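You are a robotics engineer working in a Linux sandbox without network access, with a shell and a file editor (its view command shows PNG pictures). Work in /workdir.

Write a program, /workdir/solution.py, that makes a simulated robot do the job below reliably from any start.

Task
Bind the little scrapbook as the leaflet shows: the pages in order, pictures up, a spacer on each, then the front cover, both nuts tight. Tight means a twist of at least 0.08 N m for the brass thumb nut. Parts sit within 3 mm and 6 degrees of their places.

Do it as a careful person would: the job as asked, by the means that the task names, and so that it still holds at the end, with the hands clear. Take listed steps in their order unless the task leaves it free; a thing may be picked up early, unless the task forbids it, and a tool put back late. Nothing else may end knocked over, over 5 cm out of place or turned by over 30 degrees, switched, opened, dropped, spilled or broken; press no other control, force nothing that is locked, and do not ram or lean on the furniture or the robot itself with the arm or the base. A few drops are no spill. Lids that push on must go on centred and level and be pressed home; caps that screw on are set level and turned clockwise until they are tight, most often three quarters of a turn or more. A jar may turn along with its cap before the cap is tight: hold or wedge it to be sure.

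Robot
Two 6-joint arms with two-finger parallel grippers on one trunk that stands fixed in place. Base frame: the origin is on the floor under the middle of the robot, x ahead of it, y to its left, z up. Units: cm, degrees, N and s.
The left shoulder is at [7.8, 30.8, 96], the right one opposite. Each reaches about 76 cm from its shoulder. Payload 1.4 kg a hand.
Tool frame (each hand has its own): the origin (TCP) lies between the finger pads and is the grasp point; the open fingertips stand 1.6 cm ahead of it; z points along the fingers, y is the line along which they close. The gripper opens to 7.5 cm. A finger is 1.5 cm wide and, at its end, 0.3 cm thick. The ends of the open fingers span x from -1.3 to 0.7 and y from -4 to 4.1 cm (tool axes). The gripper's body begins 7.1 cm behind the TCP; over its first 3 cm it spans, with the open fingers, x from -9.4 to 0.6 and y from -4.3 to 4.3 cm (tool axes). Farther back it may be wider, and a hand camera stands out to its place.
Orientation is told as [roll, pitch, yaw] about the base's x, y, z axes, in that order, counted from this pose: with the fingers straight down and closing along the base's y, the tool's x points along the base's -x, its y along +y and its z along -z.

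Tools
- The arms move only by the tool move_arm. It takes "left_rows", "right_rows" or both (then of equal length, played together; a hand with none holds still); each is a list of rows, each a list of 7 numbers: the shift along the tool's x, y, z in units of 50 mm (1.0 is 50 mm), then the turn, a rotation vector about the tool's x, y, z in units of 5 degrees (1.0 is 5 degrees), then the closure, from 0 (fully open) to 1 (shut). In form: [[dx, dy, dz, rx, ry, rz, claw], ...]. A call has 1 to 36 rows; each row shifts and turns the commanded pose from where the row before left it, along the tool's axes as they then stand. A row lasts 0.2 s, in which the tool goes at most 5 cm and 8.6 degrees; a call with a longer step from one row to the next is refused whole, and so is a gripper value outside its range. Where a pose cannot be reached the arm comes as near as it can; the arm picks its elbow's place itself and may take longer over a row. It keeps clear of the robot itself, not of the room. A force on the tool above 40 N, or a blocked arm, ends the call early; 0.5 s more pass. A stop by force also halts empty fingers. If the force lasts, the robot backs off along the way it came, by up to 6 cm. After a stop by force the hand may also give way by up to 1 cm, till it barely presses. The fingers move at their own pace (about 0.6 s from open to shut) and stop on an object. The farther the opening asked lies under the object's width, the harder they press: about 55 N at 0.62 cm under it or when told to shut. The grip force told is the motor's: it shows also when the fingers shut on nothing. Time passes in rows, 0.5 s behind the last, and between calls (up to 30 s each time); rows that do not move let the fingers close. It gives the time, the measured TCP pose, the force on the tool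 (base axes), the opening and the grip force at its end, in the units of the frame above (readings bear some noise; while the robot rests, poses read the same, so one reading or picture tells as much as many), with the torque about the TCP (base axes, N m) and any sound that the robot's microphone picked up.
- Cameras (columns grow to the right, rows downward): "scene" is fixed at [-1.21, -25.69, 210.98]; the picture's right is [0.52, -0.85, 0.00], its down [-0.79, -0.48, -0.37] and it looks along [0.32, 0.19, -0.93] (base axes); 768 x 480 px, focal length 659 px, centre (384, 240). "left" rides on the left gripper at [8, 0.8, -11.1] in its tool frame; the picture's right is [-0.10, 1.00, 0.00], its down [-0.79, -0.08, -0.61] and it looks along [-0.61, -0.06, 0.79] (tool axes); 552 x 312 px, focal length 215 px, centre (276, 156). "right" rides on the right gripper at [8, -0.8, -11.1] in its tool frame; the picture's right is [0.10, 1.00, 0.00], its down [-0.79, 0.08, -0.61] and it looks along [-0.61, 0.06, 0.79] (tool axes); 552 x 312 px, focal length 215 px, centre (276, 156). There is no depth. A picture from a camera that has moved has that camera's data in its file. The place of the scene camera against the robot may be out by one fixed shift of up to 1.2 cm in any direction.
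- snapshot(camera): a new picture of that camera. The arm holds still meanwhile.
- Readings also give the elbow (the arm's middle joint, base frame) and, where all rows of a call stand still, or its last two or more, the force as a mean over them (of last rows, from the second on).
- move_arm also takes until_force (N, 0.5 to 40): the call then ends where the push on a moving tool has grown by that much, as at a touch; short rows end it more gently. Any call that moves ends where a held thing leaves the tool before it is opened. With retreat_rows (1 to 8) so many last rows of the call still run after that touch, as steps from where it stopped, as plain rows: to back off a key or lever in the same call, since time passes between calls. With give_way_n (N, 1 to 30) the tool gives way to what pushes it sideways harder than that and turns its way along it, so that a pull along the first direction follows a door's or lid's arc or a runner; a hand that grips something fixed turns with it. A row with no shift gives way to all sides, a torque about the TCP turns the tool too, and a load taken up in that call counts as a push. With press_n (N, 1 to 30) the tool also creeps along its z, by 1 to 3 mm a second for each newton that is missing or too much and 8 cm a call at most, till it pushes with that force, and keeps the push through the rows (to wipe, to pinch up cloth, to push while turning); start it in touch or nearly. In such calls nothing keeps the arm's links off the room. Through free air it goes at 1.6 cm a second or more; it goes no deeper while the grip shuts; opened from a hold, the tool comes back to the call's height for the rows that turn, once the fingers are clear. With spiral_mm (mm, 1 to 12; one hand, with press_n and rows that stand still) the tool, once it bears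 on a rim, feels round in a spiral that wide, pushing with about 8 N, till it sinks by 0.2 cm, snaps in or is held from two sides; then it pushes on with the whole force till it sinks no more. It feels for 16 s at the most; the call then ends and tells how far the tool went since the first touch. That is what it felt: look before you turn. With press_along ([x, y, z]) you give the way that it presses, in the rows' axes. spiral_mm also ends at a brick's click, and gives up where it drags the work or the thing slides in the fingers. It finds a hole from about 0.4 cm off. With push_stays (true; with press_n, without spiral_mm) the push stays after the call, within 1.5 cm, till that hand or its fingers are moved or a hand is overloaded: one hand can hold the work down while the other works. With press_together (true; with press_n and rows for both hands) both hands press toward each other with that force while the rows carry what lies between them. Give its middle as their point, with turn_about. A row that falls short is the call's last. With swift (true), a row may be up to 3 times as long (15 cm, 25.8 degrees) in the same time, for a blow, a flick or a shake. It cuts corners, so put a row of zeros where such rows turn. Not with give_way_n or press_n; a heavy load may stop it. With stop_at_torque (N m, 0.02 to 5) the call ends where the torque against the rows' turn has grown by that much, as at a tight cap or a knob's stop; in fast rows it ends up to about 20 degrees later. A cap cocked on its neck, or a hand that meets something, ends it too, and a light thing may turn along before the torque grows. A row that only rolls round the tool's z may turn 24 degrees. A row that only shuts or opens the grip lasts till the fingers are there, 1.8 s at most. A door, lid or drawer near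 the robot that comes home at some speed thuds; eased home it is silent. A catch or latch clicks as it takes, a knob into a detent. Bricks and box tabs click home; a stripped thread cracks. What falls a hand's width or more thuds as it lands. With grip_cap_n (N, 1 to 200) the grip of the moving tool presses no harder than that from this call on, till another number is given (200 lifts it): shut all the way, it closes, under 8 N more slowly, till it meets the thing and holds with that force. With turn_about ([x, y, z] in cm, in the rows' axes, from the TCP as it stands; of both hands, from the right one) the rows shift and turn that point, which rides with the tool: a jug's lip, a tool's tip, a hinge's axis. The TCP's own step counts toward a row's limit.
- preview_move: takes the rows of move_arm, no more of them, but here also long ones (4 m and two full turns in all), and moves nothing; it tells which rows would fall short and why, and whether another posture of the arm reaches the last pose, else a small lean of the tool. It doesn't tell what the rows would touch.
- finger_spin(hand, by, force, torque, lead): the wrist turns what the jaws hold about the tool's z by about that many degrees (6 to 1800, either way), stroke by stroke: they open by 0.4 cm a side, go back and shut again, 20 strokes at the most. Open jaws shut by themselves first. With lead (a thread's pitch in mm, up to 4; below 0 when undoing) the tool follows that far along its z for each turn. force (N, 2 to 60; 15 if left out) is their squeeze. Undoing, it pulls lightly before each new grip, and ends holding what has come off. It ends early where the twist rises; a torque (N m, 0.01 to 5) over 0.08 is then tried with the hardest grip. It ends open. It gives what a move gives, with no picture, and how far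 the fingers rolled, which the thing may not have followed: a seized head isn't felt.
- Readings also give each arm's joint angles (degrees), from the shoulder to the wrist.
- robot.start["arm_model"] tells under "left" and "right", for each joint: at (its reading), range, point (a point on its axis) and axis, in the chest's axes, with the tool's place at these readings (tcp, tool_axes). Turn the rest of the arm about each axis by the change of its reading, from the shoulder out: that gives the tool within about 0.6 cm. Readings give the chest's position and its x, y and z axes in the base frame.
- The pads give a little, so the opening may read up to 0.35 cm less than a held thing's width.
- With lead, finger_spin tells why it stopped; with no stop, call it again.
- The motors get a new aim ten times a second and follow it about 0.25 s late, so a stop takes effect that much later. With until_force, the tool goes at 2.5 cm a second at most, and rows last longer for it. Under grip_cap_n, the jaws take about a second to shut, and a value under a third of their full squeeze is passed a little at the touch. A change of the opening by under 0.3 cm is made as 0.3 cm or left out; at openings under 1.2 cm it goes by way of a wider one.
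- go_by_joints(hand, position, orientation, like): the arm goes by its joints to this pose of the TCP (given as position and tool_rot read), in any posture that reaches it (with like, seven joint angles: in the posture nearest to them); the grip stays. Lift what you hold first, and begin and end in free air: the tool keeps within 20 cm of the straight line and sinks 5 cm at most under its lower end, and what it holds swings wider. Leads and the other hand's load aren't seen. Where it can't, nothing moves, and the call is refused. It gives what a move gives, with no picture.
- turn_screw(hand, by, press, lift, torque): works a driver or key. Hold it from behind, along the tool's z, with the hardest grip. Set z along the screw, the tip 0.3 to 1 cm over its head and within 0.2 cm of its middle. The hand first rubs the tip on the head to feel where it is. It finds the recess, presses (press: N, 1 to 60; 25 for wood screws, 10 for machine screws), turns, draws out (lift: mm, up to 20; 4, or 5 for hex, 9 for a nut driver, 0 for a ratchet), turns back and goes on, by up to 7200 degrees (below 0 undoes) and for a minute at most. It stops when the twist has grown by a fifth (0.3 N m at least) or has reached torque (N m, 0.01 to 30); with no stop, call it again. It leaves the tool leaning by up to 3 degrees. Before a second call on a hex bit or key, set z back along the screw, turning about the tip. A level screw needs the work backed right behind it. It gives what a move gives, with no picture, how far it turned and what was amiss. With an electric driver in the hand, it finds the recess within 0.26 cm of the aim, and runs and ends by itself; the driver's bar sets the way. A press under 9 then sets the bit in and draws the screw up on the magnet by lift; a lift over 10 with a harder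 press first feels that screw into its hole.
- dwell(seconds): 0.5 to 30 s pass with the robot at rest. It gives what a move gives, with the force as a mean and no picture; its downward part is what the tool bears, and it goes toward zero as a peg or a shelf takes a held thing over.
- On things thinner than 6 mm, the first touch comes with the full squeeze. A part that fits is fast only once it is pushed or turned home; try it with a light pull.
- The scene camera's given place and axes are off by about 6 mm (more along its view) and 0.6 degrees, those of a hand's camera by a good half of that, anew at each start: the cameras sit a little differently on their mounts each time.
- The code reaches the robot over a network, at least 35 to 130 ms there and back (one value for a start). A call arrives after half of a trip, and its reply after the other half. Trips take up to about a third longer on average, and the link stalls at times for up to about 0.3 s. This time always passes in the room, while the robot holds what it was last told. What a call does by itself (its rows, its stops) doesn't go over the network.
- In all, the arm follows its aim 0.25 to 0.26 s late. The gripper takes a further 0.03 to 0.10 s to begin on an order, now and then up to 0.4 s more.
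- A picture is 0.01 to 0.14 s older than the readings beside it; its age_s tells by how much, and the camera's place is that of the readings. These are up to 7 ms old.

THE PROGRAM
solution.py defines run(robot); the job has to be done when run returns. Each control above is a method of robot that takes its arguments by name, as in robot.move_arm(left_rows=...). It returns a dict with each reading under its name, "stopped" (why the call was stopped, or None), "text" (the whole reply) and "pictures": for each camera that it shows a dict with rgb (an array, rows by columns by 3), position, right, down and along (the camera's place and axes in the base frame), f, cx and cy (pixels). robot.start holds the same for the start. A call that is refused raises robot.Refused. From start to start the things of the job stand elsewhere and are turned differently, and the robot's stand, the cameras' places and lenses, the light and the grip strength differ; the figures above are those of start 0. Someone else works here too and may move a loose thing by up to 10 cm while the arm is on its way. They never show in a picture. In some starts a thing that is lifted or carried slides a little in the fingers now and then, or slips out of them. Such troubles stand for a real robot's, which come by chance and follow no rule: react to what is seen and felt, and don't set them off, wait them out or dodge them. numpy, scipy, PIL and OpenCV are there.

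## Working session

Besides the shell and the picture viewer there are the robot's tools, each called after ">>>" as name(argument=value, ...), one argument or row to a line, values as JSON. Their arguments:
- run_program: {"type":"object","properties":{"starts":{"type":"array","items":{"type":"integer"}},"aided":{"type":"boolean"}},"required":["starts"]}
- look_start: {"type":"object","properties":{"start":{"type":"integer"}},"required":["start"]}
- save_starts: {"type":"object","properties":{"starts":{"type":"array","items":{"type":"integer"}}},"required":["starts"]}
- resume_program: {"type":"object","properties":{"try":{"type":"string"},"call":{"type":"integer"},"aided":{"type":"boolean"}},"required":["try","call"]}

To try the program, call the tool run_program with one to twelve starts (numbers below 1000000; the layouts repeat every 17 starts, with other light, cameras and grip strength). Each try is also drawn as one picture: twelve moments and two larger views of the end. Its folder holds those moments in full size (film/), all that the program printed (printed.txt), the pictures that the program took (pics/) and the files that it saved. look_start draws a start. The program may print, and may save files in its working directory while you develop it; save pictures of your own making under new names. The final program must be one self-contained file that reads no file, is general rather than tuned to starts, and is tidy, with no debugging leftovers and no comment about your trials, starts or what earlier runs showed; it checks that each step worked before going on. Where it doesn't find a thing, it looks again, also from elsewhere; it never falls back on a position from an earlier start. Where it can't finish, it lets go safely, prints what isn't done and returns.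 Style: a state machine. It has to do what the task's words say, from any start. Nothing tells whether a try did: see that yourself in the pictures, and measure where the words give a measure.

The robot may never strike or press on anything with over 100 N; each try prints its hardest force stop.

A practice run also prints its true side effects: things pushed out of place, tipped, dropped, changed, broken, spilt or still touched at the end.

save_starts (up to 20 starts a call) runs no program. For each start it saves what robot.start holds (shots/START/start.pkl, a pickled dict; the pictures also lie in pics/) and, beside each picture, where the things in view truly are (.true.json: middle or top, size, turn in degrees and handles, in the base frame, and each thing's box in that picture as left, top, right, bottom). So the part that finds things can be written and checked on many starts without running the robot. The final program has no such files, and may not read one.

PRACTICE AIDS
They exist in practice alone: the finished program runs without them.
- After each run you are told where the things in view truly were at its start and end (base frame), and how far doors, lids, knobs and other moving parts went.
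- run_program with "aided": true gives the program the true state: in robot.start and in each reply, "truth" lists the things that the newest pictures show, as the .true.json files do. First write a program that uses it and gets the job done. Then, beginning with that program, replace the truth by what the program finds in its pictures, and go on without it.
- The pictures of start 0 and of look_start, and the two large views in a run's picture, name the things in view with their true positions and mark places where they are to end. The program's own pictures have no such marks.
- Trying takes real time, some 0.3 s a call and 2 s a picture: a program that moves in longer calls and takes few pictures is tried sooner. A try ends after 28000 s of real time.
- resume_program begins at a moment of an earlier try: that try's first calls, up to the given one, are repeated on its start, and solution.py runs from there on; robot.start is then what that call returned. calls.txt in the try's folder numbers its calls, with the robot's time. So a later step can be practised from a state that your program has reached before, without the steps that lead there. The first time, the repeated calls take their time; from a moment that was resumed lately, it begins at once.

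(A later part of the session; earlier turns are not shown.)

```bash
cd /workdir; grep -E "try|VARIANT" runs/033_start200036/notes.txt | python3 -c "
import sys,re
row=[]
for l in sys.stdin:
    if 'VARIANT' in l: print(' '.join(row));row=[l.split('VARIANT')[1].strip()+':']
    else:
        v=[float(x) for x in re.findall(r'-?\d+\.\d+',l)];row.append(f'{v[7]:.1f}({v[4]:+.1f})')
print(' '.join(row))"
```

```text
same: -2.1(+2.0) -2.0(-0.3) -1.8(-0.7) -1.8(-0.0) -2.0(+0.7) -2.3(+1.0) -2.5(+0.5) -2.7(+0.7) -2.9(+0.9) -3.1(+0.6) -3.1(-0.2) -3.0(-0.2) -3.3(+1.1) -3.6(+1.0) -3.5(-0.2) -3.7(+0.5) -3.4(-0.9) -3.4(-0.2)
dither: -1.8(+1.5) -2.2(+1.4) -1.9(-0.9) -1.6(-1.1) -1.3(-1.1) -1.2(-0.4) -1.1(-0.2) -1.5(+1.5) -1.6(+0.2) -1.4(-0.6) -1.6(+0.6) -1.4(-0.8) -1.3(-0.4) -1.2(-0.4) -1.2(-0.0) -1.0(-0.5) -1.0(-0.1) -0.8(-0.7)
long: -1.1(+0.5) -1.4(+1.0) -1.3(-0.5) -1.6(+1.1) -1.8(+0.5) -1.5(-0.8) -1.3(-0.8) -1.5(+0.8) -1.6(+0.2) -1.4(-0.5) -1.7(+1.0) -2.0(+0.8) -2.1(+0.6) -2.3(+0.4) -2.1(-0.6) -2.0(-0.1) -2.0(-0.2) -1.9(-0.2)
long slow: -1.5(+1.1) -1.3(-0.4) -1.5(+0.6) -1.8(+0.8) -1.8(+0.0) -1.8(+0.2) -1.8(-0.1) -1.8(+0.1) -2.0(+0.7) -2.0(+0.1) -1.9(-0.4) -2.0(+0.4) -2.3(+0.7) -2.3(+0.1) -2.4(+0.3) -2.4(-0.0) -2.2(-0.5) -2.2(+0.1)
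long quick: -1.5(+1.1) -1.2(-0.8) -1.6(+1.3) -1.4(-0.6) -1.7(+1.0) -1.8(+0.4) -2.0(+0.7) -2.4(+1.1) -1.8(-2.0) -1.8(-0.1) -1.8(+0.3) -1.8(+0.0) -1.9(+0.2) -1.9(+0.1) -2.1(+0.5) -2.2(+0.4) -2.1(-0.3) -2.8(+2.3)
same: -1.2(+0.7) -1.5(+1.0) -1.9(+1.2) -2.0(+0.3) -2.1(+0.5) -2.4(+0.8) -2.5(+0.2) -2.8(+1.1) -2.8(+0.0) -2.8(+0.0) -2.9(+0.3) -3.3(+1.2) -3.3(+0.0) -3.4(+0.3) -3.4(+0.2) -3.3(-0.5) -3.2(-0.1) -3.3(+0.2)
```

```bash
cd /workdir && wc -l src/*.py && ls dev | head -100 && ls runs | tail -20
```

```text
    84 src/a_geom.py
    80 src/b_belief.py
   238 src/c_models.py
   259 src/d_vision.py
   246 src/e_arm.py
   360 src/f_scene.py
   230 src/g_plan.py
   520 src/h_job.py
  2017 total
all.py
build.sh
crops.py
ed.py
events.py
follow_a.pkl
follow_b.pkl
fw.py
h1.py
kin.py
lib0.py
lib1.py
logs.py
n.sh
nutcrops.py
ov.py
poses005.pkl
reach.py
replay.py
sb.sh
sheet.py
sp.py
t1.py
t10.py
t11.py
t12.py
t13.py
t14.py
t15.py
t16.py
t17.py
t18.py
t19.py
t2.py
t20.py
t21.py
t22.py
t23.py
t24.py
t25.py
t26.py
t27.py
t28.py
t29.py
t3.py
t30.py
t31.py
t32.py
t33.py
t34.py
t35.py
t36.py
t37.py
t38.py
t4.py
t40.py
t41.py
t42.py
t43.py
t44.py
t45.py
t46.py
t47.py
t48.py
t49.py
t5.py
t50.py
t51.py
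t52.py
t53.py
t54.py
t6.py
t7.py
t8.py
t9.py
tn.py
tr.py
track.py
vis0.py
wrap.py
x.py
x_nut.py
x_prof.py
029_start200023
029_start200029
029_start200032
030_start200026
030_start200028
030_start200034
030_start200038
031_start200024
031_start200027
031_start200031
031_start200033
031_start200034
031_start200035
032_start200031
032_start200036
032_start200037
032_start200042
032_start200046
032_start200047
033_start200036
```

```bash
cd /workdir && cat src/a_geom.py src/b_belief.py src/c_models.py
```

```text
"""Binds the little scrapbook: four pages with a spacer on each, the front cover, two thumb nuts.

The hand cameras find everything. Models of the things are fitted to the edges in each picture,
and one Kalman filter holds the poses of the things together with the errors of the arms' readings.
A state machine picks, threads and screws, and checks each step in a picture before it goes on.
Units are cm and degrees; the turns inside pose changes are radians.
"""
import collections
import functools
import itertools

import cv2
import numpy as np
from scipy.linalg import block_diag
from scipy.ndimage import gaussian_filter1d
from scipy.spatial import ConvexHull
from scipy.spatial.transform import Rotation

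# ---------------------------------------------------------------- geometry

X, Y, Z = np.eye(3)
FINGERS_DOWN = np.diag([-1.0, 1.0, -1.0])


def rotation(vector):
    return cv2.Rodrigues(np.asarray(vector, float))[0]


def turn(axis, degrees):
    return rotation(np.radians(degrees) * np.asarray(axis, float))


def pose(rot=np.eye(3), at=(0, 0, 0)):
    matrix = np.eye(4)
    matrix[:3, :3], matrix[:3, 3] = rot, at
    return matrix


def inv(matrix):
    return pose(matrix[:3, :3].T, -matrix[:3, :3].T @ matrix[:3, 3])


def apply(matrix, points):
    return np.asarray(points, float) @ matrix[:3, :3].T + matrix[:3, 3]


def raised(matrix, height):
    return pose(at=height * Z) @ matrix


def nudge(matrix, change):
    """The pose shifted by change[:3] and turned by change[3:] about its own origin."""
    return pose(rotation(change[3:]) @ matrix[:3, :3], matrix[:3, 3] + change[:3])


def change_between(start, end):
    """The change that nudges start into end."""
    return np.r_[end[:3, 3] - start[:3, 3], Rotation.from_matrix(end[:3, :3] @ start[:3, :3].T).as_rotvec()]


def carried_to(lever):
    """Turns a change told at one point into the same motion told at the point + lever."""
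    matrix = np.eye(6)
    matrix[:3, 3:] = np.cross(np.eye(3), lever).T
    return matrix


def heading(matrix):
    return np.degrees(np.arctan2(matrix[1, 0], matrix[0, 0]))


def tilt(matrix):
    return np.degrees(np.arccos(np.clip(matrix[2, 2], -1, 1)))


def unit(vectors):
    return vectors / np.maximum(np.linalg.norm(vectors, axis=-1, keepdims=True), 1e-9)


def spread(shift, degrees):
    """Six standard deviations of a pose, from one or three each for its place and its turn."""
    return np.r_[np.broadcast_to(shift, 3), np.radians(np.broadcast_to(degrees, 3))]


# ---------------------------------------------------------------- belief

class Belief:
    """Mean and covariance of all that is estimated, in blocks of six numbers."""

    def __init__(self):
        self.mean, self.cov = np.zeros(0), np.zeros((0, 0))

    @property
    def state(self):
        return self.mean.copy(), self.cov.copy()

    @state.setter
    def state(self, state):
        self.mean, self.cov = (array.copy() for array in state)

    def add(self, deviations):
        self.mean = np.r_[self.mean, np.zeros(6)]
        self.cov = block_diag(self.cov, np.diag(np.square(deviations)))
        return slice(len(self.mean) - 6, len(self.mean))

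    def loosen(self, slot, deviations, axes=np.eye(3)):
        motions = np.kron(np.eye(2), axes) * deviations
        self.cov[slot, slot] += motions @ motions.T

    def fade(self, slot, keep, deviations):
        """Keeps a share of what is known of a block and lets the rest go back to the given spread."""
        self.mean[slot] *= keep
        self.cov[slot] *= keep
        self.cov[:, slot] *= keep
        self.loosen(slot, np.sqrt(1 - keep ** 2) * deviations)

    def tell(self, index, value, deviation):
        """Takes in a measurement of one number."""
        gain = self.cov[index] / (self.cov[index, index] + deviation ** 2)
        self.mean = self.mean + gain * (value - self.mean[index])
        self.cov = self.cov - np.outer(gain, self.cov[index])


class Frame:
    """An uncertain pose, told against a parent frame or, without one, against the robot's base."""

    def __init__(self, belief, parent=None, anchor=np.eye(4), deviations=np.zeros(6)):
        self.belief, self.parent, self.anchor = belief, parent, anchor
        self.slot = belief.add(deviations)

    @property
    def local(self):
        return nudge(self.anchor, self.belief.mean[self.slot])

    @property
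    def pose(self):
        return self.parent.pose @ self.local if self.parent else self.local

    def motion(self, point):
        """How the frame moves, told at a point in base axes, as the belief's numbers change."""
        rows = self.parent.motion(point) if self.parent else np.zeros((6, len(self.belief.mean)))
        axes = self.parent.pose[:3, :3] if self.parent else np.eye(3)
        rows[:, self.slot] += carried_to(point - self.pose[:3, 3]) @ np.kron(np.eye(2), axes)
        return rows

    def put(self, parent, local, deviations):
        """Forgets where the frame was and sets it anew."""
        self.parent, self.anchor = parent, local
        self.belief.fade(self.slot, 0, deviations)

    def hand_to(self, parent):
        """Keeps the frame where it is, but lets it ride with another parent from now on."""
        here = self.pose
        mix = np.eye(len(self.belief.mean))
        mix[self.slot] = np.kron(np.eye(2), parent.pose[:3, :3].T) @ (
            self.motion(here[:3, 3]) - parent.motion(here[:3, 3]))
        self.belief.cov = mix @ self.belief.cov @ mix.T
        self.parent, self.anchor = parent, inv(parent.pose) @ here
        self.belief.mean[self.slot] = 0

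    def loosen(self, shift, degrees, axes=np.eye(3)):
        self.belief.loosen(self.slot, spread(shift, degrees), axes)


# ---------------------------------------------------------------- models
# A flat part has its origin under the middle between its holes, and y points to its hole end.

UNKNOWN = (np.nan,) * 3
COLOURS = dict(board=(68, 85, 71), table=(130, 110, 88), wood=(155, 127, 87), cradle=(123, 98, 68),
               cover=(110, 66, 42), white=(180, 174, 167), gold=(200, 168, 100), brass=(85, 60, 20),
               blue=(95, 122, 150), yellow=(190, 163, 78), green=(116, 145, 106), pink=(175, 120, 128),
               spacer=(108, 102, 98), finger=(36, 36, 33))
HOLES = np.array([[-1.8, 0, 0], [1.8, 0, 0]])
HOLE_RADIUS, POST_RADIUS, POST_TOP, POST_SHOULDER, BACK_TOP = 0.3, 0.24, 3.5, 2.5, 0.4
NUT_RADIUS, NUT_HEIGHT, THREAD_START, THREAD_PITCH = 0.81, 1.0, 3.37, 0.08
BOARD = (-17.5, 12.5, -42.7, 33.3)
REST_LEVEL, BOARD_LEVEL, TABLE_LEVEL = LEVELS = 0.0, -1.0, -1.9
BOOK_HEIGHT = 75.4
FAIR_MATCH, GOOD_MATCH, SURE_MATCH = 0.35, 0.62, 0.75
LONG_RESTS = [*itertools.product((-7.5, 1.71), (14.96, 29.46)), (1.71, -16.58)]
SHORT_RESTS = [(-8.0, -18.2 - 5.5 * row) for row in range(4)]


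class Solid:
    """A convex solid, perhaps with upright holes and with rectangles printed on its level faces."""

    def __init__(self, corners, colour, holes=(), prints=(), shade=0.8):
        self.corners = np.array(corners, float)
        faces = np.unique(ConvexHull(self.corners).equations.round(7), axis=0)
        self.normals, self.offsets = faces[:, :3], -faces[:, 3]
        self.colour, self.holes, self.prints, self.shade = np.array(colour, float), holes, prints, shade

    def span(self, origin, rays):
        """Where the rays enter and leave, and by which face they enter."""
        rate = rays @ self.normals.T
        rate[rate == 0] = 1e-12
        reach = (self.offsets - self.normals @ origin) / rate
        entries = np.where(rate < 0, reach, -np.inf)
        return entries.max(1), np.where(rate > 0, reach, np.inf).min(1), entries.argmax(1)

    def cast(self, origin, rays):
        """Which rays hit, at what depth, and the colour there."""
        near, far, face = self.span(origin, rays)
        hit = np.flatnonzero((near < far) & (near > 0))
        entry, leave = (origin + depth[hit, None] * rays[hit] for depth in (near, far))
        level, stopped = np.abs(self.normals[face[hit], 2]) > 0.9, np.ones(len(hit), bool)
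        colour = np.tile(self.colour, (len(hit), 1))
        for (x0, x1, y0, y1), ink in self.prints:
            colour[level & (entry[:, 0] > x0) & (entry[:, 0] < x1) & (entry[:, 1] > y0) & (entry[:, 1] < y1)] = ink
        for middle in self.holes:
            enters, leaves = (np.hypot(*(points - middle)[:, :2].T) < HOLE_RADIUS for points in (entry, leave))
            stopped &= ~(enters & leaves)
            level &= ~enters
        colour[~level] *= self.shade
        return hit[stopped], near[hit][stopped], colour[stopped]


def block(x0, x1, y0, y1, z0, z1, colour, **more):
    return Solid(list(itertools.product((x0, x1), (y0, y1), (z0, z1))), colour, **more)


def rod(middle, radius, z0, z1, colour, **more):
    return Solid(np.vstack([ring(middle + z * Z, radius * 1.005, 24)[:, :3] for z in (z0, z1)]), colour, **more)


def line(start, end, count):
    """Edge points along a line, each with its direction."""
    start, end = np.array(start, float), np.array(end, float)
    return np.c_[start + (np.arange(count)[:, None] + 0.5) / count * (end - start),
                 np.tile(unit(end - start), (count, 1))]


def outline(x0, x1, y0, y1, z, gap=0.55):
    corners = np.array([(x0, y0, z), (x1, y0, z), (x1, y1, z), (x0, y1, z), (x0, y0, z)])
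    return np.vstack([line(a, b, int(np.ceil(np.linalg.norm(b - a) / gap))) for a, b in zip(corners, corners[1:])])


def ring(middle, radius, count):
    angle = np.linspace(0, 2 * np.pi, count, endpoint=False)
    out = np.c_[np.cos(angle), np.sin(angle), 0 * angle]
    return np.c_[middle + radius * out, np.cross(Z, out)]


def inset(rectangle, by):
    return tuple(np.add(rectangle, (by, -by, by, -by)))


class Shape:
    """Solids, the edges worth measuring on them, and upright rods whose flanks count as edges too.

    It counts as seen where more than least_match of its edges match; tips are the ways it may lie after a fall;
    size_doubt is the share by which it may look larger or smaller than it is.
    """

    def __init__(self, colour, solids, edges=(), rods=(), thickness=0.0, shiny=False,
                 least_match=GOOD_MATCH, tips=(), size_doubt=0.0):
        self.colour, self.solids, self.rods = np.array(colour, float), solids, rods
        self.fixed_edges, self.thickness, self.shiny = np.vstack([np.zeros((0, 6)), *edges]), thickness, shiny
        self.least_match, self.tips, self.size_doubt = least_match, [np.eye(3), *tips], size_doubt
        corners = np.vstack([solid.corners for solid in solids])
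        self.low, self.high = corners.min(0), corners.max(0)
        self.middle, self.round, self.long = (self.low + self.high) / 2, self.high[0] < 1, self.low[1] < -5
        self.bounds = block(*np.c_[self.low - 0.01, self.high + 0.01].ravel(), UNKNOWN)

    def edges(self, eye):
        edges = [self.fixed_edges]
        for middle, radius, z0, z1, count in self.rods:
            toward = (eye - middle) * (1, 1, 0)
            near = min(radius / np.linalg.norm(toward), 1)
            for side in (-1, 1):
                foot = middle + radius * (near * unit(toward) + side * np.sqrt(1 - near ** 2) * np.cross(Z, unit(toward)))
                edges.append(line(foot + z0 * Z, foot + z1 * Z, count))
        return np.vstack(edges)

    def turned(self, rot):
        """The pose that turns the shape about its middle."""
        return pose(rot, self.middle - rot @ self.middle)


def hole_rims(z):
    return [ring(middle + z * Z, HOLE_RADIUS, 10) for middle in HOLES]


def both_ways(axis, *angles):
    return [turn(axis, way * angle) for angle in angles for way in (-1, 1)]


def page_shape(colour):
    strip, leaf, frame = (-2.8, 2.8, -1.2, 0.9), (-2.8, 2.8, -10.3, -1.2), (-2.22, 2.22, -9.38, -2.14)
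    return Shape(colour, [block(*strip, 0, 0.2, colour, holes=HOLES),
                          block(*leaf, 0, 0.5, colour, prints=[(frame, COLOURS['white']), (inset(frame, 0.2), UNKNOWN)])],
                 [outline(*strip, 0.2, 0.45), outline(*strip, 0, 0.45), outline(*leaf, 0.5), outline(*frame, 0.5), *hole_rims(0.2)],
                 thickness=0.2, tips=both_ways(X, 15, 30) + both_ways(Y, 18, 36))


def spacer_shape():
    strip = (-2.8, 2.8, -0.85, 0.85)
    return Shape(COLOURS['spacer'], [block(*strip, 0, 0.3, COLOURS['spacer'], holes=HOLES)],
                 [outline(*strip, 0.3, 0.35), outline(*strip, 0, 0.35), *hole_rims(0.3)],
                 thickness=0.3, tips=both_ways(X, 30, 60, 88) + both_ways(Y, 15, 30))


def front_shape():
    brown, cover, frame = COLOURS['cover'], (-2.9, 2.9, -10.5, 1.0), (-1.645, 1.645, -9.14, -2.65)
    prints = [(frame, COLOURS['gold']), (inset(frame, 0.1), brown), ((-2.9, 2.9, -1.14, -1.08), np.multiply(brown, 0.5))]
    return Shape(brown, [block(*cover, 0, 0.4, brown, holes=HOLES, prints=prints)],
                 [outline(*cover, 0.4), outline(*cover, 0), outline(*frame, 0.4), line((-2.9, -1.08, 0.4), (2.9, -1.08, 0.4), 10),
                  *hole_rims(0.4)], thickness=0.4, tips=both_ways(X, 15, 30) + both_ways(Y, 18, 36))


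def nut_shape():
    centre = np.zeros(3)
    return Shape(COLOURS['brass'], [rod(centre, NUT_RADIUS, 0.05, NUT_HEIGHT, COLOURS['brass'], shade=0.6)],
                 [ring(0.05 * Z, NUT_RADIUS, 24), ring(NUT_HEIGHT * Z, NUT_RADIUS, 24)],
                 rods=[(centre, NUT_RADIUS, 0.15, NUT_HEIGHT - 0.1, 4)], thickness=NUT_HEIGHT, least_match=0.5, size_doubt=0.05,
                 tips=[turn(turn(Z, way) @ X, 40) for way in range(0, 360, 60)]
                 + [turn(turn(Z, way) @ X, 90) for way in range(0, 180, 15)])


def crown_shape():
    """A nut over the book: its flank mirrors the cover, so that only the chamfered rim of its top can be relied on."""
    radius = NUT_RADIUS - 0.035
    return Shape(COLOURS['brass'], [rod(np.zeros(3), radius, 0.05, NUT_HEIGHT, COLOURS['brass'], shade=np.nan)],
                 [ring(NUT_HEIGHT * Z, radius, 32)], thickness=NUT_HEIGHT, least_match=FAIR_MATCH, size_doubt=0.3)


def back_shape():
    cover, sheet = (-2.9, 2.9, -10.5, 1.0), (-2.627, 2.627, -10.238, -1.09)
    return Shape(COLOURS['white'], [block(*cover, 0, BACK_TOP, COLOURS['cover'], prints=[(sheet, COLOURS['white'])])],
                 [outline(*cover, BACK_TOP), outline(*sheet, BACK_TOP)], least_match=FAIR_MATCH)


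def cradle_shape():
    cradle = (-3.4, 3.4, -11.0, 1.5)
    solids, edges = [block(*cradle, BOARD_LEVEL, 0, COLOURS['cradle'])], [outline(*cradle, 0)]
    for x, y, (wide, long) in itertools.product(cradle[:2], cradle[2:], ((2.14, 0.435), (0.435, 2.14))):
        stop = (*sorted((x, x - np.sign(x) * wide)), *sorted((y, y - np.sign(y) * long)))
        solids.append(block(*stop, 0, 0.3, COLOURS['wood']))
        edges.append(outline(*stop, 0.3))
    return Shape(COLOURS['cradle'], solids, edges, least_match=FAIR_MATCH)


def posts_shape():
    top = POST_TOP - 0.08
    return Shape(COLOURS['brass'], [rod(foot, POST_RADIUS, BACK_TOP, top, COLOURS['brass'], shade=1) for foot in HOLES],
                 [ring(foot + top * Z, POST_RADIUS, 8) for foot in HOLES],
                 rods=[(foot, POST_RADIUS, BACK_TOP + 0.2, top - 0.1, 10) for foot in HOLES], shiny=True, least_match=FAIR_MATCH)


def board_shape():
    """The work board that carries the cradle, and the table round it."""
    return Shape(COLOURS['board'],
                 [block(*BOARD, TABLE_LEVEL, BOARD_LEVEL, COLOURS['wood'], prints=[(BOARD, COLOURS['board'])]),
                  block(*inset(BOARD, -20), TABLE_LEVEL - 1, TABLE_LEVEL, COLOURS['table'])],
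                 [outline(*BOARD, BOARD_LEVEL, 1.5)], least_match=FAIR_MATCH)


def rests_shape():
    """The pairs of wooden blocks on which the flat parts are laid out."""
    tops = [(x - 1.91, x + 1.91, y + by - 0.41, y + by + 0.41) for x, y in LONG_RESTS for by in (-1.825, -8.235)]
    tops += [(x + by - 0.31, x + by + 0.31, y - 0.51, y + 0.51) for x, y in SHORT_RESTS for by in (-0.9, 0.9)]
    return Shape(COLOURS['wood'], [block(*top, BOARD_LEVEL, REST_LEVEL, COLOURS['wood'], shade=0.4) for top in tops],
                 [outline(*top, REST_LEVEL, 1.1) for top in tops])


def finger_shape(side):
    """One finger, with its pad in the plane y = 0 of the tool's axes."""
    tip = np.array([(0.7, 0, 1.25), (0.25, 0, 1.68), (-0.5, 0, 1.68), (-4.4, 0, -2.4), (0.7, 0, -2.4),
                    (0.7, 0.14, 1.25), (0.7, 0.95, -2.4), (-4.4, 0.95, -2.4)]) * (1, side, 1)
    root = np.array([(0.9, -0.1, -1.6), (-3.9, -0.1, -1.6), (0.9, 1.0, -1.6), (-3.9, 1.0, -1.6),
                     (1.2, -0.1, -7), (-9.4, -0.1, -7), (1.2, 2.8, -7), (-9.4, 2.8, -7)]) * (1, side, 1)
    return Shape(COLOURS['finger'], [Solid(tip, COLOURS['finger'], shade=1), Solid(root, UNKNOWN)],
                 [line(tip[a], tip[b], count) for a, b, count in ((0, 1, 3), (1, 2, 3), (2, 3, 24), (5, 6, 20))])


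def palm_shape():
    return Shape(UNKNOWN, [block(-10, 1.2, -7, 7, -10, -5.2, UNKNOWN), block(-9, 1.2, -4.5, 4.5, -22, -10, UNKNOWN)])


NUT, CROWN = nut_shape(), crown_shape()


class Body:
    """A shape that rides with a frame."""

    def __init__(self, name, shape, frame, offset=np.eye(4)):
        self.name, self.shape, self.frame, self.offset = name, shape, frame, offset

    @property
    def pose(self):
        return self.frame.pose @ self.offset

    @property
    def middle(self):
        return apply(self.pose, self.shape.middle)

    def gap(self, point):
        """About how far a point lies outside the body."""
        local = apply(inv(self.pose), point)
        return min((solid.normals @ local - solid.offsets).max() for solid in self.shape.solids)
```

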